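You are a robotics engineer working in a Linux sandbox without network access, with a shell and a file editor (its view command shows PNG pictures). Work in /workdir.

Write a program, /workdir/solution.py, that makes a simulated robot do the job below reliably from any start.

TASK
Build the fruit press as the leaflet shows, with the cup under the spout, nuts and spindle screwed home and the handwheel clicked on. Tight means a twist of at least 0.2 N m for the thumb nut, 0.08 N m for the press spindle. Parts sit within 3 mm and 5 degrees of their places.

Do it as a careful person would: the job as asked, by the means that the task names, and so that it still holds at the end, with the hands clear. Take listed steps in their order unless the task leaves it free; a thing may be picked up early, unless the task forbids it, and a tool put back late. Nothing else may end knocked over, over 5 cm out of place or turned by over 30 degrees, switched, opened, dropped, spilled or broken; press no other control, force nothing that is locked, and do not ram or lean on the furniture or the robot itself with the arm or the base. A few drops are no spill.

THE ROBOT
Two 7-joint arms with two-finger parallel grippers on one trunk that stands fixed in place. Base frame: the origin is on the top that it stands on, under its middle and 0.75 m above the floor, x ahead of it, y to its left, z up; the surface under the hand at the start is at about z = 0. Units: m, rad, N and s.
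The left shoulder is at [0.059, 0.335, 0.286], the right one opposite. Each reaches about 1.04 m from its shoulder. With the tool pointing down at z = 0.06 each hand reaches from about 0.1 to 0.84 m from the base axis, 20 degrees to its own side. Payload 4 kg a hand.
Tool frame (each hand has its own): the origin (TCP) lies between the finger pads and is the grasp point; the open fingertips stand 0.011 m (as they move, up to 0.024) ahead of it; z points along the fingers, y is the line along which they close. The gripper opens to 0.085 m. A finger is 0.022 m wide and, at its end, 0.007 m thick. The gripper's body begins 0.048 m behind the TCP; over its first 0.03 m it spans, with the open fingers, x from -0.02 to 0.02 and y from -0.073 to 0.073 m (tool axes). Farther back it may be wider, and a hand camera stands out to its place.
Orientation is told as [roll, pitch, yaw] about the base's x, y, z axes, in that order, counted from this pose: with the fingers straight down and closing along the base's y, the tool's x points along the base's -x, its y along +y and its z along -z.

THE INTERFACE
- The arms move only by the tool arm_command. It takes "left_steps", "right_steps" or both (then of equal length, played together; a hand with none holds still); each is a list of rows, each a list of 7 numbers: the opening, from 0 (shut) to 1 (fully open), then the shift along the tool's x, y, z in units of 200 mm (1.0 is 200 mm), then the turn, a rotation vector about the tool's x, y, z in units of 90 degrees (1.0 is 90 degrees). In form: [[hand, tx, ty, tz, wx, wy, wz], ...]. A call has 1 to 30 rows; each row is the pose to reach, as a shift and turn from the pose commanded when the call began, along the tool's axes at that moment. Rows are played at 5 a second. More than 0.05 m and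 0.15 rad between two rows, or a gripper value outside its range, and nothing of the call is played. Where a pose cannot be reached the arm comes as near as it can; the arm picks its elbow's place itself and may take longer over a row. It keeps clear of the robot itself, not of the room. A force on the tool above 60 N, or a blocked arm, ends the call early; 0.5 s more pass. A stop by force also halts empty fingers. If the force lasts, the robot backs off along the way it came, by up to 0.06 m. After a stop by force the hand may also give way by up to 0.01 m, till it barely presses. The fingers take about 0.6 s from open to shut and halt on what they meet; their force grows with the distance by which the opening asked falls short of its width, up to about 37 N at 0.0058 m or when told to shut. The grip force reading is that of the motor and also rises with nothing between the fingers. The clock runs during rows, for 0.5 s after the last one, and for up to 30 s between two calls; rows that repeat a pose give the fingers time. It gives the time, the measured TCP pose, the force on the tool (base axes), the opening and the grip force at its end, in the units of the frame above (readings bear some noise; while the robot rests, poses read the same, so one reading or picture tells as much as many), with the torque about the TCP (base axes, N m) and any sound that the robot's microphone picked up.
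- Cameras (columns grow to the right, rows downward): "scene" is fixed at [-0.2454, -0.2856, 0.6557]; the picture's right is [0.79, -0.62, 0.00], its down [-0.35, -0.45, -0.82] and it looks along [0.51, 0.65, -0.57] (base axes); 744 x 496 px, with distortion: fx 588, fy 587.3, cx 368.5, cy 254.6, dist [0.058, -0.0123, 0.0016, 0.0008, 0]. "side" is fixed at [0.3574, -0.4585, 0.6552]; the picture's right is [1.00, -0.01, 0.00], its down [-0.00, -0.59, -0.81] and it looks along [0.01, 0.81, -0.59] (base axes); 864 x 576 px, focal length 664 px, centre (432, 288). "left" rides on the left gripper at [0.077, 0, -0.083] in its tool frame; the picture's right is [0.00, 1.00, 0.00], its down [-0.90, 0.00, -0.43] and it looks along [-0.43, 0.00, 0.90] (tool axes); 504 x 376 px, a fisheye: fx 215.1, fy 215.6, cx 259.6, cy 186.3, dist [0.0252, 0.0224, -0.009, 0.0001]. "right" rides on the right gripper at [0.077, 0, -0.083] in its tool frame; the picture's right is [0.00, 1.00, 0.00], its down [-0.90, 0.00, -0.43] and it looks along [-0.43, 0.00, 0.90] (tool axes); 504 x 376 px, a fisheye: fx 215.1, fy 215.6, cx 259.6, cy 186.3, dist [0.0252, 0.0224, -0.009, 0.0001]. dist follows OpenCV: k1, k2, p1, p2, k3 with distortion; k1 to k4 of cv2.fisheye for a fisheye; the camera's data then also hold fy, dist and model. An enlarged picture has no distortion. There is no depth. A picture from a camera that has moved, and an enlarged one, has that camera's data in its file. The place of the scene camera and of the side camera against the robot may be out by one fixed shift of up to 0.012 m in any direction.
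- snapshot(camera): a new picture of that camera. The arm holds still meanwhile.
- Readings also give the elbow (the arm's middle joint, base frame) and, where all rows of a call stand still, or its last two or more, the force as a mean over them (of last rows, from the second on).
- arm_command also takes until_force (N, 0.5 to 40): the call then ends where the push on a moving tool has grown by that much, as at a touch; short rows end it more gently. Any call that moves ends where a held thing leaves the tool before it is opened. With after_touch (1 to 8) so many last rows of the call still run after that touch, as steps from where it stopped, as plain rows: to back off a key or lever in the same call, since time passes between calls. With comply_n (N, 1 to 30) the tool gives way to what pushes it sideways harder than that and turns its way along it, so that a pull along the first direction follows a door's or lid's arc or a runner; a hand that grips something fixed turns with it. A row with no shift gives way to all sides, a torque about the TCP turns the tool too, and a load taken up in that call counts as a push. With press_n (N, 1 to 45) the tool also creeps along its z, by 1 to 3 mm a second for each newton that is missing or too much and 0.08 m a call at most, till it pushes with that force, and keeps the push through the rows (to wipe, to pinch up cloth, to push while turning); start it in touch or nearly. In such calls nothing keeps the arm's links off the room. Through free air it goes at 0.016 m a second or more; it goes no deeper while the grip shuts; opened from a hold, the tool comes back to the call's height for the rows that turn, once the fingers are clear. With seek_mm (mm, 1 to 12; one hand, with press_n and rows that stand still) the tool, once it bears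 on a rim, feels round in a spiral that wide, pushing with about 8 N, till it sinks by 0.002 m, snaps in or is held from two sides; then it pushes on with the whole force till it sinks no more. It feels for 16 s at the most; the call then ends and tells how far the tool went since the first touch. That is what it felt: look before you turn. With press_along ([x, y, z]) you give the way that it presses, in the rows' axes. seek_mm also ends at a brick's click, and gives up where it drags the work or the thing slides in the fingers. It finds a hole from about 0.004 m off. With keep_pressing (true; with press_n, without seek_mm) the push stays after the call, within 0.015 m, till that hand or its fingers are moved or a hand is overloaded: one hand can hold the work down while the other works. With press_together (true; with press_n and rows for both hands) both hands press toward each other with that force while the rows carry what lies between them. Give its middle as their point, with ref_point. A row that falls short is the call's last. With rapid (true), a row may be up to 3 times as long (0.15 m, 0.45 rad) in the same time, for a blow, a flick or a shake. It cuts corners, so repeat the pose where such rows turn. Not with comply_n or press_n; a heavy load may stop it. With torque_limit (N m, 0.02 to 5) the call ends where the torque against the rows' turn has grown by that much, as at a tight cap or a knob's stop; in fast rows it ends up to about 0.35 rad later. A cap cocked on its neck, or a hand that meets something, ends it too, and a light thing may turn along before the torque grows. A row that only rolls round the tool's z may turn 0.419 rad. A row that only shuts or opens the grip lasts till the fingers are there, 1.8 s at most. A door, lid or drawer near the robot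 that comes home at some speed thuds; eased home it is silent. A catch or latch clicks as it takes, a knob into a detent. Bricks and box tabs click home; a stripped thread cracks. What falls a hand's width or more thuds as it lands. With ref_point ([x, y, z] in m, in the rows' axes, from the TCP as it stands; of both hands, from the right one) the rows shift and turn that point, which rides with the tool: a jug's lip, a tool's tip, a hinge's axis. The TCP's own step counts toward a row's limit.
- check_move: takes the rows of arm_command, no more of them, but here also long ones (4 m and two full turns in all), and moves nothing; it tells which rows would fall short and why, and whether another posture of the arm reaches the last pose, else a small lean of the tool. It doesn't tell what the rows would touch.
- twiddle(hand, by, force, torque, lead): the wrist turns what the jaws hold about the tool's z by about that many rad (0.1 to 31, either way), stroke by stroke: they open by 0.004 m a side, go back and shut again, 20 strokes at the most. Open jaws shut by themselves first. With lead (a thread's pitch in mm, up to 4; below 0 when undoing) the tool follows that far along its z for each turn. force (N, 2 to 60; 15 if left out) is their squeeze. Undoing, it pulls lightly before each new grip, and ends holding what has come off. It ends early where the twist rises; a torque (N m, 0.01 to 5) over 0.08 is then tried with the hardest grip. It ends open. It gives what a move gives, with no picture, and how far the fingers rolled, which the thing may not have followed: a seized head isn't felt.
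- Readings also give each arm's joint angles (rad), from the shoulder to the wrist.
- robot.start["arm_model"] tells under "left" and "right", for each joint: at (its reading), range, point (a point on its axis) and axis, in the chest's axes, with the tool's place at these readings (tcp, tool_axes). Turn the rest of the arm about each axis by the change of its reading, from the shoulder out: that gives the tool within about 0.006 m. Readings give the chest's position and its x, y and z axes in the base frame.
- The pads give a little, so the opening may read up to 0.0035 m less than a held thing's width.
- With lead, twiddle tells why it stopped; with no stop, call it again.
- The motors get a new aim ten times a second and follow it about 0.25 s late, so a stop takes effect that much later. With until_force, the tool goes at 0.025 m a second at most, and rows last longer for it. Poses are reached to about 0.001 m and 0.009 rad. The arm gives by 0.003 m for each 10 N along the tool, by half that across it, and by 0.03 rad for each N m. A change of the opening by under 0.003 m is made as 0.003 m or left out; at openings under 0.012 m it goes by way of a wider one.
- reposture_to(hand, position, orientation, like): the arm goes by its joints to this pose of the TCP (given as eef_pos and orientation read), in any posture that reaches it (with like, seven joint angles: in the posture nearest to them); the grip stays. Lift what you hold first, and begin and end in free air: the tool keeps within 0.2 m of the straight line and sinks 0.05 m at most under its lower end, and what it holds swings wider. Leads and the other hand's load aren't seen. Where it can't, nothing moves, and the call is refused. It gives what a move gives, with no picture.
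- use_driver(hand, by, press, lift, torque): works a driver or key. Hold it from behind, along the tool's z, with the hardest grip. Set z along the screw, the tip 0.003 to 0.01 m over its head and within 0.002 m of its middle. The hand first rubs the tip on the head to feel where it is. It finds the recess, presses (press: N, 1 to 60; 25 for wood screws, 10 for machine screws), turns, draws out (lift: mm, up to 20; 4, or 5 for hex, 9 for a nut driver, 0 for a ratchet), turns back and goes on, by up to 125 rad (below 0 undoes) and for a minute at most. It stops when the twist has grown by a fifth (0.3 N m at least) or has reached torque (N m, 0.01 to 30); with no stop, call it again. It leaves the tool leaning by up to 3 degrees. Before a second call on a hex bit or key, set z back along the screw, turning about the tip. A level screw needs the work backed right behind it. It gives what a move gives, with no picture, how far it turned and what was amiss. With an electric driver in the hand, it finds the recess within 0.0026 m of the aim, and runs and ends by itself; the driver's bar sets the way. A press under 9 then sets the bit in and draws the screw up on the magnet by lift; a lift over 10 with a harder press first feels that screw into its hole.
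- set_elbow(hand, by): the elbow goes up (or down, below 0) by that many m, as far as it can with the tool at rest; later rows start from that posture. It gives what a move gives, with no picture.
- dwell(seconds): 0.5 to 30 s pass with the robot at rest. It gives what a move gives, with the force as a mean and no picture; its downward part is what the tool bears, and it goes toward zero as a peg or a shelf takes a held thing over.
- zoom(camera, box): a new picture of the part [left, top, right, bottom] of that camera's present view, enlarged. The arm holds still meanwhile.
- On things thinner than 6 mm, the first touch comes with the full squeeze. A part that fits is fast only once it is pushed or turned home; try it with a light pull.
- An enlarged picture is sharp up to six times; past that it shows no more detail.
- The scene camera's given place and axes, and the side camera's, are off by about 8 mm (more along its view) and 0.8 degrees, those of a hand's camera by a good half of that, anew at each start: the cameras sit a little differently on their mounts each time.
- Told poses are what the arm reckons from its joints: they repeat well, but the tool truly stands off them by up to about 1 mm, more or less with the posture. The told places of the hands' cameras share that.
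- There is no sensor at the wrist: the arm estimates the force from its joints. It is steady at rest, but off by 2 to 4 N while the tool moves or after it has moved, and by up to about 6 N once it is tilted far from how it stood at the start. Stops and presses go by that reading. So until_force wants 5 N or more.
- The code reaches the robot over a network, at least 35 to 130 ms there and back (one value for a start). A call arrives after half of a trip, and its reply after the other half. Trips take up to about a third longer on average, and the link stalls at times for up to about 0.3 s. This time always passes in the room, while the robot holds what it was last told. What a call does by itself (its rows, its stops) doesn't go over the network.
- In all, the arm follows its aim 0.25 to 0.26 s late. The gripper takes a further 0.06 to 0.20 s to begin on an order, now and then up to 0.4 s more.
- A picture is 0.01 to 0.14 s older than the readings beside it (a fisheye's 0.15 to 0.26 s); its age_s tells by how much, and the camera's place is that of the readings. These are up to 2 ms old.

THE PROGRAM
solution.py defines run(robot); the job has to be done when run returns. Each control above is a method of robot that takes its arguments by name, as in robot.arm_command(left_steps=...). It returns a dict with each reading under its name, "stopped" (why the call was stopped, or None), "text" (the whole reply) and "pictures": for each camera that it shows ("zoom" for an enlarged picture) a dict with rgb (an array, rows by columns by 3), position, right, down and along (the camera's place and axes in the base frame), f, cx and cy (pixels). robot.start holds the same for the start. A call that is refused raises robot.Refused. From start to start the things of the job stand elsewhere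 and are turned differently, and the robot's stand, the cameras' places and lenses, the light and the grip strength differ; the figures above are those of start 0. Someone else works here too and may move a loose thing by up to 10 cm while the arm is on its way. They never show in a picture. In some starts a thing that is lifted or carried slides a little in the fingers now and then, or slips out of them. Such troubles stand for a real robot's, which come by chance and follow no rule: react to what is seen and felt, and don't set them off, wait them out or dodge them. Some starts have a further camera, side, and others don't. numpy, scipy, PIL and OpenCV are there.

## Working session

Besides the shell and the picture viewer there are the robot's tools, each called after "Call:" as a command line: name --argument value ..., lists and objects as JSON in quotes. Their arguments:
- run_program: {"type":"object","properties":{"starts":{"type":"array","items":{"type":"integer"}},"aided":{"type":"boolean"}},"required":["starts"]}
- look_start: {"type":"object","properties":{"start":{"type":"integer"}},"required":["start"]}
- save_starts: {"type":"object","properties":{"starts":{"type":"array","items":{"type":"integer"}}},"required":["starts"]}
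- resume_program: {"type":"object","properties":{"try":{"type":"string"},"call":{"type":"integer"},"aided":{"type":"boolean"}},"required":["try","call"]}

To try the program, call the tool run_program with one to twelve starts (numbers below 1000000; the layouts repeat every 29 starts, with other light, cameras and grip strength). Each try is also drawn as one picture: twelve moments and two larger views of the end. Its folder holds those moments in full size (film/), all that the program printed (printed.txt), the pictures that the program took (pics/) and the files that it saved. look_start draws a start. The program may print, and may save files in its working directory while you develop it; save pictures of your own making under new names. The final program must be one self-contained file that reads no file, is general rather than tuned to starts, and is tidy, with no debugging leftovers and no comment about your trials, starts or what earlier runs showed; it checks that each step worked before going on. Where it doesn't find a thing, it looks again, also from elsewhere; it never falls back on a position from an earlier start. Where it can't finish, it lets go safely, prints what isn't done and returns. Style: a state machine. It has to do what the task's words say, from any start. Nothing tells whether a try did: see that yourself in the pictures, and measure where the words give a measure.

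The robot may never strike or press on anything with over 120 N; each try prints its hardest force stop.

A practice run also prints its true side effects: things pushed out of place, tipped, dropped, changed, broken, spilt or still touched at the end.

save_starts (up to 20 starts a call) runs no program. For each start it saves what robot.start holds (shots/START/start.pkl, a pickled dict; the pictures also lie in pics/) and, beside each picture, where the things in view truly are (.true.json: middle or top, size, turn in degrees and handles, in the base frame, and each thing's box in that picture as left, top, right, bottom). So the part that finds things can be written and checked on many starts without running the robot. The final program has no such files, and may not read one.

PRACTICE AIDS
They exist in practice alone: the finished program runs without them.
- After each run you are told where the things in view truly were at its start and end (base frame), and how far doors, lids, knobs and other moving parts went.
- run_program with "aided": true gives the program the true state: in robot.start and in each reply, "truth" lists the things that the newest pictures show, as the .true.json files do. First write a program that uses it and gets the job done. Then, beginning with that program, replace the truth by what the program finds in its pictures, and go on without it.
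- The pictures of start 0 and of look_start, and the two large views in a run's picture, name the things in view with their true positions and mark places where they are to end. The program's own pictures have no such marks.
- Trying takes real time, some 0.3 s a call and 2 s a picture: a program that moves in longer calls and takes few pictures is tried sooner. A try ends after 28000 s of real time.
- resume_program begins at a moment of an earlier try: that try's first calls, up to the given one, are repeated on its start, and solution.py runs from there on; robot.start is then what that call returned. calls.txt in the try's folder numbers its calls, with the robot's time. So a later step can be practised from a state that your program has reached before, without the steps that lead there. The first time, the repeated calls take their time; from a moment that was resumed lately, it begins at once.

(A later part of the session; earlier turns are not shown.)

```bash
cd /workdir && cat src/h_plan.py src/i_builder.py
```

```text
# ------------------------------------------------------------------------------------- planning


@dataclass(eq=False)
class Transfer:
    """How one hand takes a part from a source pose to a goal pose; the grip is the tool's pose in the part's frame."""

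    cost: float
    side: str
    pinch: Pinch
    grip: np.ndarray
    source: np.ndarray
    goal: np.ndarray


class Planner:
    """Chooses hand and grip for a part, with the other arm parked."""

    PITCHES, STEEPEST, BACK_OFF, DEAREST = range(-144, 145, 12), 64, 30.0, 60.0

    def __init__(self, table, part):
        self.table, self.kind = table, part.kind
        self.space = Space(table.heights(without=[part]), table.corner, dict.fromkeys(SHOULDERS, PARKED))
        self.costs = {}

    def alike(self, pose):
        """The poses that look the same; those of a round part begin with its y axis level."""
        if self.kind.symmetry == ROUND and abs(pose[2, 2]) < 0.99:
            pose = pose @ turn("z", np.degrees(np.arctan2(pose[2, 1], pose[2, 0])))
        return [pose @ same for same in self.kind.turns]

    def takes(self, pinch, pitch, poses):
        """The poses in which this grip comes from above, with what its lean costs and how deep the fingers may go."""
        found = []
        for pose in poses:
            lean = (pose @ pinch.place @ pointing(0, pitch))[2]
            if -lean[2] > np.cos(np.radians(self.STEEPEST)) and abs(lean[1]) < 0.6:
                room = lean[3] - 11 * abs(lean[0]) - (pinch.opening / 2 + 8) * abs(lean[1]) - Thing(self.kind, pose).bottom - 2
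                depth = min(pinch.reach, room / -lean[2])
                if depth > -6:
                    found.append((np.arccos(min(-lean[2], 1)) ** 2 * 8 + 12 * abs(lean[1]) + (pinch.reach - depth) / 4, depth, pose))
        return [take for take in found if take[0] < min(cost for cost, _, _ in found) + 1.5]

    def effort(self, side, tool, opening):
        """What it costs an arm to bring its hand to a pose from above."""
        key = side, opening, tool.round(1).tobytes()
        if key not in self.costs:
            skin, cost = hand_skin(opening), 0.0
            for pose in (tool, raised(tool @ shift(z=-self.BACK_OFF), 60)):
                found = self.space.around(apply(pose, skin)) > -3 and self.space.reach(side, pose, skin)
                if not found or found[1] < -3:
                    cost = np.inf
                    break
                cost += 0.7 * strain(found[0]) + 0.15 * abs(found[0][6]) + max(10 - found[1], 0) ** 2 / 8
            self.costs[key] = cost
        return self.costs[key]

    def direct(self, source, goal):
        """The best transfer between two poses, or None."""
        ends, grips, best = (self.alike(source), self.alike(goal)), [], None
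        for pinch in self.kind.pinches:
            for pitch in self.PITCHES:
                takes = [self.takes(pinch, pitch, poses) for poses in ends]
                if all(takes):
                    grip = pinch.grip(pitch, min(depth for end in takes for _, depth, _ in end))
                    grips.append((pinch.cost + sum(min(take[0] for take in end) for end in takes), pinch, grip, takes))
        for least, pinch, grip, takes in sorted(grips, key=lambda option: option[0]):
            for side in SHOULDERS:
                cost, poses = least, []
                for end in takes:
                    if cost < (best.cost if best else self.DEAREST):
                        effort, pose = min(((self.effort(side, pose @ grip, pinch.opening), pose) for _, _, pose in end), key=lambda option: option[0])
                        cost, poses = cost + effort, [*poses, pose]
                if cost < (best.cost if best else self.DEAREST):
                    best = Transfer(cost, side, pinch, grip, *poses)
        return best

    def free_spots(self, near):
        """Places on the table with room around them, near ones first."""
        points = grid(np.r_[near[:2], 0], 450, 15)
        points = points[points[:, 0] > 170]
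        rooms = cv2.distanceTransform(np.uint8(self.space.field[0] > 0), cv2.DIST_L2, 5)[cells_of(points)] * MAP_CELL
        rooms = np.minimum(rooms, (self.table.corner - points[:, :2]).min(1) - 60) - self.kind.shape.radius
        spots = []
        for k in np.argsort(norm(points[:, :2] - near[:2], axis=1) - 5 * rooms.clip(None, 60)):
            if rooms[k] > 12 and all(norm(points[k] - spot) > 90 for spot in spots):
                spots.append(points[k])
        return spots[:8]

    def relay(self, source, goal):
        """The first of two transfers by way of the table; failing that, one that turns the part nearer to upright."""
        options = []
        for spot in self.free_spots((source[:3, 3] + goal[:3, 3]) / 2):
            for rest in self.kind.rests:
                level = abs(rest[2, 2]) > 0.99
                for yaw in np.arange(0, 360 / self.kind.symmetry if level else 360, 30 if level else 45):
                    stop = flat(*spot[:2], yaw) @ self.kind.resting(rest)
                    second = self.direct(stop, goal)
                    first = (second or rest[2, 2] > source[2, 2] + 0.5) and self.direct(source, stop)
                    if first:
                        options.append(replace(first, cost=first.cost + (second.cost if second else self.DEAREST)))
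            if any(option.cost < 25 for option in options):
                break
        return min(options, key=lambda option: option.cost, default=None)


# -------------------------------------------------------------------------------- state machine

LOOKOUTS = [("left", 440, 100), ("left", 255, 290), ("left", 440, 500), ("left", 255, 700), ("right", 255, -80), ("right", 440, -300), ("right", 255, -520)]
INVENTORY = [PAN, RACK, *[STAVE] * 6, YOKE, HOOP, PLUNGER, HOLDER, CUP, WHEEL, NUT, NUT, SPINDLE]
COARSE, FINE = (8, 6, 4, 3, 2, 1.5, 1, 0.7), (3, 2, 1.5, 1, 0.7)
LEVEL, LOOSE, IN_HAND = (5, 5, 1, 0.1, 0.1, 4), (3, 3, 2, 3, 3, 3), (4, 4, 4, 6, 6, 6)
ATTEMPTS = 10


class State(Enum):
    SURVEY = auto()
    CALIBRATE = auto()
    TAKE_STOCK = auto()
    CHOOSE = auto()
    SEARCH = auto()
    APPROACH = auto()
    GRIP = auto()
    CARRY = auto()
    SEAT = auto()
    PUT_DOWN = auto()
    CHECK = auto()
    SCREW = auto()
    PRESS = auto()
    RECOVER = auto()
    FINISH = auto()


class Builder:
    """The state machine: each state is the method of its name, which returns the next state."""

    def __init__(self, robot):
        self.robot, self.table, self.steps = robot, Table(), leaflet_steps()
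        self.hands = {side: Hand(robot, side) for side in SHOULDERS}
        self.hand, self.parked = self.hands["left"], set()
        self.scans, self.lost = [], []
        self.step = self.part = self.transfer = self.hold = self.place = None

    def run(self):
        state, setbacks = State.SURVEY, 0
        while state:
            try:
                state = getattr(self, state.name.lower())()
            except (Setback, self.robot.Refused) as setback:
                print(f"{state.name.lower()}: {setback}")
                setbacks += 1
                if state is State.FINISH:
                    break
                if isinstance(setback, Slipped):
                    self.let_slip()
                state = State.RECOVER if setbacks < 4 * ATTEMPTS else State.FINISH
        undone = [step.name for step in self.steps if not step.done]
        print("Not done: " + ", ".join(undone) if undone else "The fruit press is built.")

    # Moving

    def space(self):
        held = [self.part] if self.hand.held_width else []
        return Space(self.table.heights(without=held), self.table.corner, {side: hand.joints for side, hand in self.hands.items()})

    def skin(self):
        skin = hand_skin(self.hand.gap)
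        return np.r_[skin, apply(self.hold, self.part.kind.shape.skin)] if self.hand.held_width else skin

    def travel(self, joints, space):
        hand = self.hand
        route = next(space.routes(hand.side, hand.joints, joints, self.skin()), None)
        if route is None:
            raise Setback("there is no clear way for the arm")
        self.parked.discard(hand.side)
        rise, postures = route
        if rise:
            hand.move(raised(hand.aim, rise), settle=0)
        for station in postures:
            start = hand.joints
            pieces = int((abs(station - start) / (0.9, 0.9, 0.9, 0.9, 0.9, 0.9, 2.5)).max()) + 1
            for piece in range(1, pieces + 1):
                hand.swing(start + (station - start) * piece / pieces)
        if abs(postures[-1] - joints).max() > 0.01:
            hand.move(forward(hand.side, joints)[2])

    def go(self, tool):
        space = self.space()
        found = space.reach(self.hand.side, tool, self.skin())
        if not found or found[1] < -3:
            raise Setback("the hand has no room where it is to go")
        self.travel(found[0], space)

    def park(self, side):
        if side not in self.parked:
            self.hand = self.hands[side]
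            self.travel(PARKED, self.space())
            self.parked.add(side)

    def use(self, side):
        """Works with one hand from now on, with the other arm out of its way."""
        self.park("right" if side == "left" else "left")
        self.hand = self.hands[side]
        return self.hand

    def best_of(self, tools, sides, opening):
        """Of some tool poses with their costs, the one that an arm takes most easily: cost, side and joints."""
        space, options = self.space(), []
        space.postures = dict.fromkeys(SHOULDERS, PARKED)
        for side in sides:
            for cost, tool in tools:
                found = space.reach(side, tool, hand_skin(opening))
                if found and found[1] > 3:
                    options.append((cost + strain(found[0]) - min(found[1], 20) + 2 * (side != self.hand.side), side, found[0]))
        return min(options, key=lambda option: option[0], default=None)

    def face(self, point, yaw, distance, sides):
        """Points a hand's camera at a point from one side; returns whether it could."""
        tools = []
        for pitch in (0, 12, -12, 24):
            camera = pointing(yaw, pitch) @ CAMERA_MOUNT
            tools.append((abs(pitch) / 6, shift(*point) @ frame(axes=camera[:3, :3]) @ shift(z=-distance) @ inv(CAMERA_MOUNT)))
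        best = self.best_of(tools, sides, FULL_OPENING)
        if best:
            self.use(best[1])
            self.travel(best[2], self.space())
        return bool(best)

    # Seeing

    def scan(self):
        """Pictures the whole table from above."""
        self.scans = []
        for side, x, y in LOOKOUTS:
            camera = pointing(180, (440 - x) / 20) @ CAMERA_MOUNT
            camera[:3, 3] = x, y, 650 - x / 4
            if y < self.table.corner[1] - 110:
                self.use(side)
                self.go(camera @ inv(CAMERA_MOUNT))
                self.scans.append(self.hand.look_about())
                self.table.find_walls(self.scans[-1])

    def discover(self, kind, rests):
        """Adds the best match for a kind in the scans to the known things; returns whether there was one."""
        found = [match for views in self.scans for rest in rests for match in self.table.search(kind, rest, views, (340, views[0].eye[1]), 420)]
        return self.table.adopt(found)

    def measure(self, thing, doubt, reaches):
        """Looks at a thing and corrects its pose; returns whether it is there."""
        view, before = self.hand.look(thing.middle, thing.kind.shape.radius + reaches[0] + 8), thing.pose
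        options = []
        for change in [np.eye(4), *(thing.kind.lookalikes if reaches is COARSE else [])]:
            thing.pose = before @ change
            options.append((self.table.judge(thing, [view], doubt, reaches), thing.pose))
        merit, pose = max(options, key=lambda option: option[0])
        thing.pose = pose if merit > 0.8 * CONVINCING else before
        return merit > 0.8 * CONVINCING

    def measure_held(self, reaches):
        """Sees how the part sits in the fingers."""
        self.part.pose = self.hand.tool @ self.hold
        seen = self.measure(self.part, IN_HAND, reaches)
        self.hold = inv(self.hand.tool) @ self.part.pose
        return seen

    def measure_base(self, reaches):
        """Looks at where the step's part is to go, and moves all that is built by what the picture corrects."""
        base = self.base()
        if self.hand.held_width:
            self.part.pose = self.hand.tool @ self.hold
        view = self.hand.look(apply(base.pose @ self.step.place, (0, 0, 0)) * (1, 1, 0.5) + (0, 0, base.pose[2, 3] / 2 + 10), self.step.focus)
        pose, share = fit(base.kind.shape, base.pose, [view], (3, 3, 1, 0.1, 0.1, 1), reaches, self.table.around(base))
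        if share > CONVINCING:
            change = pose @ inv(base.pose)
            for thing in self.built():
                thing.pose = change @ thing.pose
        return share > CONVINCING

    def built(self):
        return self.table.all(STAND) + [step.part for step in self.steps if step.part]

    def base(self):
        return next(thing for thing in self.built() if thing.kind is self.step.base)

    def goal(self):
        """Where the held part is to come to rest."""
        return self.transfer.goal if self.place is None else self.base().pose @ self.place

    def lose(self, thing):
        self.table.things.remove(thing)
        self.lost.append(thing)
        return State.SEARCH

    def let_slip(self):
        self.hand.held_width, self.part.pose = None, self.hand.tool @ self.hold
        self.lose(self.part)

    # The states

    def survey(self):
        self.table.find_walls([self.hand.look(apply(self.hand.tool @ CAMERA_MOUNT, (0, 0, 100)), 110)])
        self.scan()
        if not self.discover(STAND, STAND.rests):
            raise Setback("the stand is not to be seen")
        for _ in range(2):
            self.discover(LEAFLET, LEAFLET.rests)
        self.table.map_clutter(sum(self.scans, []))
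        return State.CALIBRATE

    def calibrate(self):
        stand = self.table.all(STAND)[0]
        for side in ("right", "left"):
            hand, views, finger_views = self.use(side), [], []
            for yaw, distance, opening in ((60, 330, 85), (140, 410, 50), (220, 330, 20), (300, 410, 85)):
                hand.set_opening(opening)
                if self.face(apply(stand.pose, (15, 0, 60)), bearing(side, stand.pose) + yaw, distance, [side]):
                    views.append(hand.look(stand.middle, 150))
                finger_views.append(hand.look(apply(hand.tool, (11, 0, 0)), opening / 2 + 22))
            pose = calibrate(hand.lens, [], stand.kind.shape, stand.pose, views, (10, 8, 6, 4, 3))
            pose = calibrate(hand.lens, finger_views, stand.kind.shape, pose, views, (3, 2, 1.5, 1, 1, 0.7))
            if len(views) > 2:
                stand.pose = pose
        return State.TAKE_STOCK

    def take_stock(self):
        self.table.things = self.table.all(STAND)
        for _ in range(2):
            self.discover(LEAFLET, LEAFLET.rests)
        for kind in INVENTORY:
            if kind is STAVE and self.table.all(RACK):
                self.table.things.append(Thing(STAVE, self.table.all(RACK)[0].pose @ RACK_SLOTS[len(self.table.all(STAVE))]))
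            elif not self.discover(kind, kind.rests[:1]) and kind.pinches:
                self.lost.append(Thing(kind, self.table.all(STAND)[0].pose))
        self.table.map_clutter(sum(self.scans, []))
        return State.CHOOSE

    def choose(self):
        if self.lost:
            return State.SEARCH
        step = self.step = next((step for step in self.steps if not step.done), None)
        if step is None or step.attempts > ATTEMPTS:
            return State.FINISH
        goal = raised(self.base().pose @ step.place, step.perch)
        loose = [thing for thing in self.table.all(step.kind) if thing not in self.built()]
        step.part = step.part or next((thing for thing in loose if np.less(thing.distance_from(goal), (2.6, 4.5)).all()), None)
        if step.part and not step.perch:
            step.done = True
            print(f"{step.name}: in place")
            return State.CHOOSE
        step.attempts += 1
        if step.part:
            return State.SCREW if step.lead else State.PRESS
        if not loose:
            self.lost.append(Thing(step.kind, goal))
            return State.SEARCH
        for part in sorted(loose, key=lambda thing: (abs(thing.pose[2, 2]) > 0.9, norm(thing.middle - goal[:3, 3]))):
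            planner = Planner(self.table, part)
            direct = planner.direct(part.pose, goal)
            self.transfer = direct or planner.relay(part.pose, goal)
            if self.transfer:
                self.part, part.pose = part, self.transfer.source
                self.place = inv(self.base().pose) @ self.transfer.goal if direct else None
                return State.APPROACH
        raise Setback(f"no hand can take the {step.kind.name} to its place")

    def search(self):
        thing = self.lost[0]
        kind, point = thing.kind, np.r_[thing.middle[:2], 20]
        print(f"looking for the {kind.name}")
        views, found = [], []
        for yaw in (60, 180, 300):
            if self.face(point, bearing(self.hand.side, thing.pose) + yaw, 420, SHOULDERS):
                views.append(self.hand.look(point, 190))
        self.searched = views
        found = [match for rest in kind.rests for match in self.table.search(kind, rest, views, point, 220)]
        if not self.table.adopt(found):
            self.scan()
            self.discover(kind, kind.rests)
        self.lost.remove(thing)
        return State.CHOOSE

    def approach(self):
        hand, part = self.use(self.transfer.side), self.part
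        hand.set_opening(self.transfer.pinch.opening)
        ready = part.pose @ self.transfer.grip @ shift(z=-Planner.BACK_OFF)
        self.go(raised(ready, max(25, 125 - ready[2, 3])))
        if not self.measure(part, LEVEL if part.bottom < 4 else LOOSE, COARSE):
            return self.lose(part)
        return State.GRIP if np.less(part.distance_from(self.transfer.source), (6, 8)).all() else State.CHOOSE

    def grip(self):
        hand, part, pinch = self.hand, self.part, self.transfer.pinch
        ready = self.transfer.grip @ shift(z=-Planner.BACK_OFF)
        hand.home_in(part.pose @ ready)
        if not self.measure(part, LEVEL if part.bottom < 4 else LOOSE, FINE):
            hand.rise(50)
            return self.lose(part)
        hand.home_in(part.pose @ ready)
        hand.feel(hand.aim @ shift(z=Planner.BACK_OFF))
        if norm(hand.tool[:3, 3] - (part.pose @ self.transfer.grip)[:3, 3]) > 4:
            raise Setback(f"the fingers met something on their way round the {part.kind.name}")
        hand.set_opening(0)
        if not hand.holds(pinch.width):
            hand.set_opening(pinch.opening)
            raise Setback(f"the fingers did not close on the {part.kind.name}")
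        hand.held_width, self.hold = hand.gap, inv(hand.tool) @ part.pose
        hand.rise(35)
        return State.CARRY

    def carry(self):
        self.measure_held(COARSE[1:])
        self.go(raised(self.goal(), 25 if self.place is None else self.step.hover - self.step.perch + 30) @ inv(self.hold))
        return State.PUT_DOWN if self.place is None else State.SEAT

    def seat(self):
        hand, step = self.hand, self.step
        hover = step.hover - step.perch
        if not self.measure_base(COARSE[1:]):
            raise Setback(f"the {step.base.name} is not where it was")
        for _ in range(3):
            self.measure_held(COARSE[1:])
            hand.home_in(raised(self.goal(), hover) @ inv(self.hold))
            self.measure_base(FINE[1:])
            self.measure_held(FINE)
            hand.home_in(raised(self.goal(), hover) @ inv(self.hold))
            hand.feel(raised(hand.aim, -hover - 3), force=8, pace=3)
            short = (hand.tool @ self.hold)[2, 3] - self.goal()[2, 3]
            if short < 2.5:
                return State.CHECK
            hand.rise(hover - short + 5)
        raise Setback(f"the {step.name} does not go into its place")

    def put_down(self):
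        self.measure_held(COARSE[1:])
        self.hand.home_in(raised(self.goal(), 15) @ inv(self.hold))
        self.hand.feel(raised(self.hand.aim, -20), force=6, pace=2.5)
        return State.CHECK

    def check(self):
        self.part.pose = self.hand.tool @ self.hold
        self.hand.set_opening(self.transfer.pinch.opening)
        self.hand.rise(45)
        return State.CHOOSE if self.measure(self.part, LOOSE, COARSE[2:]) else self.lose(self.part)

    def screw(self):
        step, part = self.step, self.step.part
        pinch = part.kind.pinches[0]
        height = pinch.grip(0, pinch.reach)[2, 3]

        def over(side, lift=0.0):
            """The tool at the end of a stroke."""
            return shift(*part.middle[:2], part.bottom + height + lift) @ pointing(bearing(side, part.pose) + 90)

        options = [self.best_of([(0, over(side, 45))], [side], pinch.opening) for side in SHOULDERS]
        if not any(options):
            raise Setback(f"no hand reaches the {step.name}")
        _, side, joints = min(filter(None, options), key=lambda option: option[0])
        hand = self.use(side)
        hand.set_opening(pinch.opening)
        self.travel(joints, self.space())
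        self.measure_base(COARSE[2:])
        if not self.measure(part, LOOSE, COARSE[2:]):
            step.part = None
            return self.lose(part)
        hand.home_in(over(side, 22))
        self.measure(part, LOOSE, FINE)
        hand.home_in(over(side))
        tight = False
        for _ in range(int(2 * step.perch / step.lead) + 8):
            hand.play([over(side) @ turn("z", roll) for roll in (*np.linspace(0, -180, 9), -180)])
            tight = hand.call("twiddle", hand=side, by=np.pi, lead=step.lead, torque=step.torque)
            hand.opening = hand.gap
            self.measure(part, (0.3, 0.3, 3, 0.3, 0.3, 0.1), FINE)
            if tight:
                break
        hand.rise(45)
        self.measure_base(FINE)
        self.measure(part, LOOSE, FINE)
        if not tight or part.distance_from(self.base().pose @ step.place)[0] > 2.5:
            raise Setback(f"the {step.name} is not home and tight")
        step.done = True
        print(f"{step.name}: screwed home")
        return State.CHOOSE

    def press(self):
        step, part = self.step, self.step.part
        cap = apply(part.pose, (0, 0, 18 + fingertip(0)))
        best = self.best_of([(0, shift(*cap) @ shift(z=35) @ pointing(yaw)) for yaw in range(0, 360, 30)], SHOULDERS, 0)
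        if not best:
            raise Setback(f"no hand reaches the {step.name}")
        hand = self.use(best[1])
        self.travel(best[2], self.space())
        hand.set_opening(0)
        hand.home_in(frame(cap + (0, 0, 8), hand.aim[:3, :3]))
        hand.feel(raised(hand.aim, -14), force=8, pace=3)
        hand.play([hand.aim] * 12, press_n=min(30 + 3 * step.attempts, 45))
        clicked = bool(hand.reply.get("heard"))
        hand.rise(40)
        hand.set_opening(FULL_OPENING)
        self.measure_base(FINE)
        if not self.measure(part, LOOSE, COARSE[2:]):
            step.part = None
            return self.lose(part)
        if part.bottom - (self.base().pose @ step.place)[2, 3] > (2.5 if clicked else 1.0):
            raise Setback(f"the {step.name} has not clicked on")
        step.done = True
        print(f"{step.name}: clicked on")
        return State.CHOOSE

    def recover(self):
        if self.hand.held_width:
            self.transfer.goal, self.place = self.transfer.source, None
            self.hand.rise(20)
            return State.CARRY
        self.hand.rise(40)
        return State.CHOOSE if self.table.all(STAND) else State.SURVEY

    def finish(self):
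        for side in (self.hand.side, *SHOULDERS):
            self.park(side)
        return None
```

```bash
cd /workdir && cat dev/p1.py dev/d1.py dev/d2.py dev/sv.py; cat x0.py | head -120; nproc; free -m; df -h /workdir | tail -1; du -sh runs
```

```text
from sv import *
from d2 import table
import time
for n in map(int,sys.argv[1:]):
    tb=table(n); steps=leaflet_steps(); built={STAND:tb.all(STAND)[0]}; done=[]; line=f'{n}:'
    for st in steps:
        goal=raised(built[st.base].pose@st.place,st.perch); t0=time.time()
        loose=[t for t in tb.all(st.kind) if t not in done]
        if not loose: line+=f' {st.name} MISSING'; break
        part=min(loose,key=lambda t:norm(t.middle-goal[:3,3])); pl=Planner(tb,part); tr=pl.direct(part.pose,goal); tag=''
        if not tr: tr=pl.relay(part.pose,goal); tag='RELAY'
        tilt=lambda P: round(np.degrees(np.arccos(min(1,-(P@tr.grip)[2,2]))))
        line+=f' {st.name[:3]} '+(f'{tag}{tr.side[0]}{tr.cost:.0f} w{tr.pinch.width:.0f} {tilt(tr.source)}/{tilt(tr.goal)}' if tr else 'NONE')+f' {time.time()-t0:.0f}s|'
        part.pose=built[st.base].pose@st.place; built[st.kind]=part; done.append(part)
    print(line,flush=True)
from sv import *
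import time
def err(t,T):
    c=[u for u in T if u.kind is t.kind]
    if not c: return ''
    u=min(c,key=lambda u:norm(u.middle-t.middle)); d=norm((u.middle-t.middle)[:2])
    a=angle_between(u.pose[:3,2],t.pose[:3,2]) if t.kind.symmetry==ROUND else wrap(yaw_of(u.pose)-yaw_of(t.pose),360/t.kind.symmetry)
    return f'e{d:.0f}/{a:.0f}'+('!!!' if d>12 or abs(a)>10 else '')
def detect(n,verbose=True):
    o=load(n,False); vs=[v for p in o['survey'] for v in p['views']]; T=true_things(n); tb=Table(); tb.find_walls(vs); line=f'{n} {tb.corner}'; t1=time.time()
    for kind,cnt in ((STAND,1),(LEAFLET,2),(PAN,1),(RACK,1),(YOKE,1),(HOOP,1),(PLUNGER,1),(HOLDER,1),(CUP,1),(WHEEL,1),(NUT,2),(SPINDLE,1)):
        t0=time.time()
        f=sorted([c for p in o['survey'] for c in tb.search(kind,kind.rests[0],p['views'],np.array([340,p['views'][0].eye[1]]),420)],key=lambda c:-c[0])
        line+=f' {kind.name[:4]} {time.time()-t0:.0f}s'
        for k in range(cnt):
            if not f: line+=' NONE'; break
            m,t=f[0]; line+=f' {m:.2f}({t.dbg:.2f}){err(t,T)}'
            if m>.5: tb.things.append(t)
            same=lambda u: norm(u.middle-t.middle)<15 and (angle_between(u.pose[:3,2],t.pose[:3,2])<20 if kind.symmetry==ROUND else abs(wrap(yaw_of(u.pose)-yaw_of(t.pose),360/kind.symmetry))<20)
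            f=[c for c in f if not same(c[1]) and (cnt==1 or norm(c[1].middle-t.middle)>kind.shape.radius)]
        line+=f' >{f[0][0] if f else 0:.2f} |'
        if kind is RACK: tb.things+=[Thing(STAVE,t.pose@s) for s in RACK_SLOTS]
    t0=time.time(); tb.map_clutter(vs); print(line,f'clutter {time.time()-t0:.0f}s total {time.time()-t1:.0f}',flush=True)
    pickle.dump(([(t.kind.name,t.pose) for t in tb.things],tb.corner,tb.clutter),open(f'/workdir/tmp/table{n}.pkl','wb'))
if __name__=='__main__':
  for n in map(int,sys.argv[1:]): detect(n)
from sv import *
K={k.name:k for k in (STAND,LEAFLET,RACK,HOLDER,CUP,PAN,STAVE,HOOP,PLUNGER,YOKE,NUT,SPINDLE,WHEEL)}
def table(n):
    th,corner,clutter=pickle.load(open(f'/workdir/tmp/table{n}.pkl','rb')); tb=Table(); tb.things=[Thing(K[k],p) for k,p in th]; tb.corner,tb.clutter=corner,clutter; return tb
def pic(tb):
    h=height_map([t.body for t in tb.things]); c=tb.clutter
    im=np.zeros((*MAP_SIZE,3),np.uint8); im[...,1]=np.where(h>0,70+h*.7,0).clip(0,255); im[...,2]=np.where(c>0,70+c,0).clip(0,255); im[...,0]=(c>200)*200
    r,q=cells_of(tb.corner); im[r]=255; im[:,q]=255
    return im[::-1,::-1][20:370,50:700].copy()
if __name__=='__main__':
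    mont([pic(table(int(n))) for n in sys.argv[1:]],'/workdir/tmp/m.png',3,None,sys.argv[1:])
import sys,pickle,glob; sys.path.insert(0,'/workdir'); sys.path.insert(0,'/workdir/dev')
from core import *
from mont import mont
from lay import truth
np.set_printoptions(precision=2,suppress=True,linewidth=200)
def unpack(d,lens):
    v=View.__new__(View); v.tool,v.gap,v.focal,v.middle,v.lens=d['tool'],d['gap'],d['focal'],d['middle'],lens; v.rgb=cv2.imdecode(d['png'],1); return v
def load(n,calibrated=True):
    f=sorted(glob.glob(f'/workdir/runs/*_start{n}/survey.pkl'))[-1]; o=pickle.load(open(f,'rb'))
    L={h:Lens(o["lens"][h]) for h in o["lens"]}
    for h in L: L[h].error=o["err_"+h]*calibrated
    for p in o['survey']: p['views']=[unpack(d,L[p['side']]) for d in p['views']]
    for k in ('cal','fin'): o[k]={h:[unpack(d,L[h]) for d in ds] for h,ds in o[k].items()}
    o['L']=L; return o
def ortho(v,x0=-150,x1=800,y0=-800,y1=1000,cell=1.5,z=0):
    xs=np.arange(x1,x0,-cell); ys=np.arange(y1,y0,-cell); P=np.stack([*np.meshgrid(xs,ys,indexing='ij'),np.full((len(xs),len(ys)),z)],-1)
    px=v.project(P).astype(np.float32); return cv2.remap(v.rgb,px,None,cv2.INTER_LINEAR),v.inside(px,1)
NAMES={'press stand':STAND,'juice cup':CUP,'juice pan':PAN,'oak stave':STAVE,'basket hoop':HOOP,'press plunger':PLUNGER,'press yoke':YOKE,'thumb nut':NUT,'press spindle':SPINDLE,'handwheel':WHEEL}
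def true_things(n):
    import re
    f=sorted(glob.glob(f'/workdir/runs/*_start{n}/survey.pkl'))[-1]
    out=[]
    for t in truth(n):
        if t['name'] not in NAMES: continue
        k=NAMES[t['name']]; x,y,z=np.array(t['centre'])*1000; a=t['yaw']
        P={STAND:flat(x,y,a-90)@shift(-30),PAN:flat(x,y,a-90)@shift(-12),HOOP:flat(x,y,a+30),STAVE:flat(x,y,a,12),SPINDLE:flat(x,y,a+180,14)@turn('y',90)@shift(z=-27)}.get(k,flat(x,y,a))
        out.append(Thing(k,P))
    return out
def show(T): return np.r_[T[:3,3],np.degrees(Rotation.from_matrix(T[:3,:3]).as_euler('xyz'))]
def draw(v,items,others=(),reach=1):
    im=np.ascontiguousarray(v.rgb[...,::-1]).copy()
    for shape,pose in items:
        oth=[o for o in [*others,*items,v.gripper] if o[1] is not pose]
        m=Matches(v,shape,pose,reach,oth); ok=m.agreeing(pose)
        for u,k in zip(v.project(apply(pose,m.points)),ok): cv2.circle(im,tuple(int(a) for a in np.round(u*16)),14,(0,255,0) if k else (255,0,255),-1,cv2.LINE_AA,4)
    return im
if __name__=='__main__':
    o=load(int(sys.argv[1])); ims=[]
    for p in o['survey']:
        im=0
        for v in p['views']:
            a,m=ortho(v); im=np.where(m[...,None],a,im)
        ims.append(np.uint8(im)[...,::-1].copy())
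    mont(ims,'/workdir/tmp/m.png',2,None,[p['side'] for p in o['survey']])
import pickle,time,os,sys
np.set_printoptions(precision=2,suppress=True,linewidth=200)
def draw(v,items,others=(),reach=1):
    im=np.ascontiguousarray(v.rgb[...,::-1]).copy()
    for shape,pose in items:
        oth=[o for o in [*others,*items,v.gripper] if o[1] is not pose]
        m=Matches(v,shape,pose,reach,oth); ok=m.agreeing(pose)
        for u,k in zip(v.project(apply(pose,m.points)),ok): cv2.circle(im,tuple(int(a) for a in np.round(u*16)),14,(0,255,0) if k else (255,0,255),-1,cv2.LINE_AA,4)
    return im
def show(T): return np.r_[T[:3,3],np.degrees(Rotation.from_matrix(T[:3,:3]).as_euler('xyz'))]
def diff(A,B):
    d=untwist(inv(A)@B); return np.r_[d[:3],np.degrees(d[3:])]
FLAT=(8,8,1,.1,.1,5); FREE=(3,3,3,3,3,3)
class X:
    def __init__(s,robot,state=None):
        s.robot=robot; s.n=0; s.log=[]
        if state:
            st=pickle.load(open(state,'rb')); robot.start.setdefault('pictures',{})
            for h in st['lens']: robot.start['pictures'][h]=st['lens'][h][0]
        s.H={h:Hand(robot,h) for h in SHOULDERS}
        K={k.name:k for k in (STAND,LEAFLET,RACK,HOLDER,CUP,PAN,STAVE,HOOP,PLUNGER,YOKE,NUT,SPINDLE,WHEEL)}
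        if state:
            for h in s.H: s.H[h].lens.error=st['lens'][h][1]
            s.T={n:Thing(K[k],p) for n,(k,p) in st['T'].items()}
        else:
            s.T=dict(stand=Thing(STAND,flat(437,73.5,183)),leaflet=Thing(LEAFLET,flat(532,50,0)),rack=Thing(RACK,flat(299,-197.5,-95)),cup=Thing(CUP,flat(194,294,0)),pan=Thing(PAN,flat(440,356,50)),
              hoop=Thing(HOOP,flat(158,150,-51)),plunger=Thing(PLUNGER,flat(447,-131,0)),yoke=Thing(YOKE,flat(154,-106,-109)),nut0=Thing(NUT,flat(269,36,0)),nut1=Thing(NUT,flat(164,40,0)),
              spindle=Thing(SPINDLE,flat(493,-244,145,14)@turn('y',90)@shift(z=-28)),wheel=Thing(WHEEL,flat(560,-362,0)),holder=Thing(HOLDER,flat(*HOLD,0)))
            for k in range(6): s.T[f'stave{k}']=Thing(STAVE,s.T['rack'].pose@RACK_SLOTS[k])
        s.walls=np.array([[0,1,500.],[1,0,720]])
    def save(s,name):
        pickle.dump(dict(lens={h:(H.lens.data,H.lens.error) for h,H in s.H.items()},T={n:(t.kind.name,t.pose) for n,t in s.T.items()}),open('/workdir/tmp/'+name+'.pkl' if False else name+'.pkl','wb'))
        pickle.dump(s.log,open('views.pkl','wb')); print('SAVED',name,'t',max(s.H['left'].reply['time_s'],s.H['right'].reply['time_s']))
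    def space(s,without=()):
        return Space(height_map([t.body for t in s.T.values() if t not in without]+[(Shape().rod(55,0,110),shift()),(Shape().prism(rectangle(200,450,-500,-330),0,110),shift())]),s.walls,{h:H.joints for h,H in s.H.items()})
    def travel(s,H,q,load=None,sp=None):
        t=time.time(); sp=sp or s.space([load[0]] if load else [])
        skin=hand_skin(H.gap)
        if load: skin=np.r_[skin,apply(load[1],load[0].kind.shape.skin)]
        for rise,route in sp.routes(H.side,H.joints,q,skin):
            t=time.time()-t
            if rise: H.move(raised(H.aim,rise),settle=0)
            for j in route:
                a=H.joints; n=int(max(abs(j-a)[:6].max()/0.9,abs(j-a)[6]/2.5))+1
                for k in range(1,n+1):
                    st=H.swing(a+(j-a)*k/n)
                    if st: print('   SWING STOP',st); raise RuntimeError(st)
            if norm(H.aim[:3,3]-forward(H.side,q)[2][:3,3])>5: H.move(forward(H.side,q)[2])
            return
        raise RuntimeError('no route')
    def goto(s,H,tool,load=None):
        sp=s.space([load[0]] if load else []); r=sp.reach(H.side,tool,hand_skin(H.gap)); s.travel(H,r[0],load,sp)
    def park(s,h):
        if abs(s.H[h].joints-PARKED).max()>.05: s.travel(s.H[h],PARKED)
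    def use(s,h):
        s.park('left' if h=='right' else 'right'); return s.H[h]
    def pic(s,v,items,tag,others=()):
        s.n+=1; cv2.imwrite(f'v{s.n:03d}_{tag}.png',draw(v,items,others)); s.log.append((tag,dict(v.__dict__,lens=v.lens.error.copy()),[p for _,p in items],{n:(t.kind.name,t.pose) for n,t in s.T.items()}))
    def near(s,t): return [o.body for o in s.T.values() if o is not t and o.kind is not LEAFLET and norm(o.middle-t.middle)<t.kind.shape.radius+o.kind.shape.radius+80]
    def measure(s,H,t,doubt=FLAT,reaches=(4,3,2,1.5,1,.7),v=None,tag='',axes=np.eye(4),rad=None):
        v=v or (H.look(*rad) if rad else H.look(t.middle,t.kind.shape.radius+10))
        P,sc=fit(t.kind.shape,t.pose,[v],doubt,reaches,s.near(t),axes); print('  measure',t.kind.name,tag,'d',diff(t.pose,P),'->',show(P),'sc %.2f'%sc); t.pose=P
        s.pic(v,[t.body],t.kind.name+tag,s.near(t)); return v
    def calibrate(s,h):
        H=s.use(h); S=s.T['stand']; vs=[]; fs=[]
        b=np.degrees(np.arctan2(*(S.pose[:3,3]-SHOULDERS[h])[1::-1]))
        for yaw,pitch,dist,g in((b+60,20,330,85),(b+140,0,300,50),(b+220,25,360,20),(b+300,5,290,85)):
            R=pointing(yaw,pitch); cam=R@CAMERA_MOUNT; aim=apply(S.pose,(15,0,60)); tool=frame(aim-dist*(cam[:3,2]*.95-cam[:3,1]*-.25)-cam[:3,3],R[:3,:3])
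            H.set_opening(g); s.goto(H,tool)
            vs.append(H.look(S.middle,150)); fs.append(H.look(apply(H.tool,(11,0,0)),g/2+22))
        S.pose=calibrate(H.lens,[],S.kind.shape,S.pose,vs,(10,8,6,4,3)); S.pose=calibrate(H.lens,fs,S.kind.shape,S.pose,vs,(3,2,1.5,1,1,.7))
        print('calib',h,H.lens.error*[1,1,1,1e3,1e3,1e3],show(S.pose))
        for v in vs: s.pic(v,[S.body],'cal')
        for v in fs: s.pic(v,[v.gripper],'fin')
    def plan(s,t,goals,hands=('left','right'),keep=lambda g:True):
        t0=time.time(); sp=s.space([t]); best=None
        for h in hands:
            sp.postures={k:PARKED for k in s.H}
            for g in t.kind.grips:
                if not keep(g): continue
                skin=hand_skin(g.opening); ends=[]
                for poses in([t.pose],goals):
                    o=[]
                    for P in poses:
                        for R in t.kind.turns:
                            tool=P@R@g.tool
                            if tool[2,2]>-.3 or abs(tool[2,1])>.1: continue
                            r=sp.reach(h,tool,skin); r2=r and sp.reach(h,raised(tool,90),skin)
                            if r2: o.append((strain(r[0])+strain(r2[0])/2+max(12-min(r[1],r2[1]),0)*1.5,r[1],P,R))
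                    ends.append(min(o,key=lambda e:e[0],default=None))
                if ends[0] and ends[1]:
                    c=g.cost+ends[0][0]+ends[1][0]
                    if not best or c<best[0]: best=(c,h,g,ends)
        c,h,g,e=best; print('plan',t.kind.name,h,'cost %.1f'%c,'pitch',g.pitch,'w',g.width,'room',e[0][1],e[1][1],'%.1fs'%(time.time()-t0))
        t.pose=t.pose@e[0][3]; return h,g,e[1][2]@e[1][3]
    def rep(s,H,tag): print('  ',tag,'stop',(H.reply['stopped'] or '')[:70],'F',H.force,'gap',round(H.gap,1),'aim-err',diff(H.aim,H.tool),'z',round(H.tool[2,3],1),{k:v for k,v in H.reply.items() if 'sound' in k},'|',H.reply['text'].split('time_s')[0][:400].replace('\n',' '))
    def pick(s,t,h,g,lift=40,axes=np.eye(4)):
        H=s.use(h); H.set_opening(g.opening); s.goto(H,raised(t.pose@g.tool,80))
        d=FLAT if t.kind.symmetry!=ROUND or t.kind is SPINDLE else (8,8,1,.1,.1,.01)
        ax=frame((0,0,0),t.pose[:3,:3].T)
        s.measure(H,t,d,(8,6,4,3,2,1.5,1,.7),tag='_far',axes=ax)
        H.move(raised(t.pose@g.tool,25)); s.measure(H,t,d,tag='_near',axes=ax); H.home_in(raised(t.pose@g.tool,25))
        H.move(shift(z=-25)@H.aim,pace=5,until_force=12); s.rep(H,'down')
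        H.set_opening(0); s.rep(H,'shut'); hold=inv(H.tool)@t.pose
        H.move(raised(H.aim,lift),pace=10); s.rep(H,'lift'); t.pose=H.tool@hold
        s.measure(H,t,(3,3,3,6,6,3),(8,6,4,3,2,1.5,1,.7),tag='_held',axes=g.tool); hold=inv(H.tool)@t.pose; print('   in hand',diff(inv(g.tool),hold))
        return H,hold
    def hover(s,H,t,hold,goal,ref,h0,rad=None,rd=(3,3,1,.1,.1,1)):
        rel=inv(ref.pose)@goal
        s.goto(H,raised(goal,h0+35)@inv(hold),(t,hold)); t.pose=H.tool@hold; assert H.gap>1.5,'slipped'; s.measure(H,ref,rd,tag='_ref',rad=rad)
        H.home_in(raised(ref.pose@rel,h0)@inv(hold)); t.pose=H.tool@hold
        s.measure(H,ref,rd,(2,1.5,1,.7),tag='_ref2',rad=rad); s.measure(H,t,FREE,(3,2,1.5,1,.7),tag='_hov',axes=inv(hold)); hold=inv(H.tool)@t.pose
        goal=ref.pose@rel; H.home_in(raised(goal,h0)@inv(hold)); print('   aligned',diff(raised(goal,h0),H.tool@hold))
        return hold,goal
    def lower(s,H,t,hold,goal,extra=3,f=8):
        H.move(raised(H.aim,goal[2,3]-(H.tool@hold)[2,3]-extra),pace=3,until_force=f); s.rep(H,'lower'); t.pose=H.tool@hold; print('   at',diff(goal,t.pose))
    def release(s,H,t,g,up=45,doubt=(2,2,2,2,2,2)):
        H.set_opening(g.opening); s.rep(H,'open'); H.move(raised(H.aim,up),pace=10); s.rep(H,'up'); s.measure(H,t,doubt,(3,2,1.5,1,.7),tag='_end')
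HOLD=(423,-264)
2
               total        used        free      shared  buff/cache   available
Mem:            3984         358        3227          13         623        3626
Swap:              0           0           0
/dev/vda        252G  3.0G   79G   4% /
1.5G	runs
```

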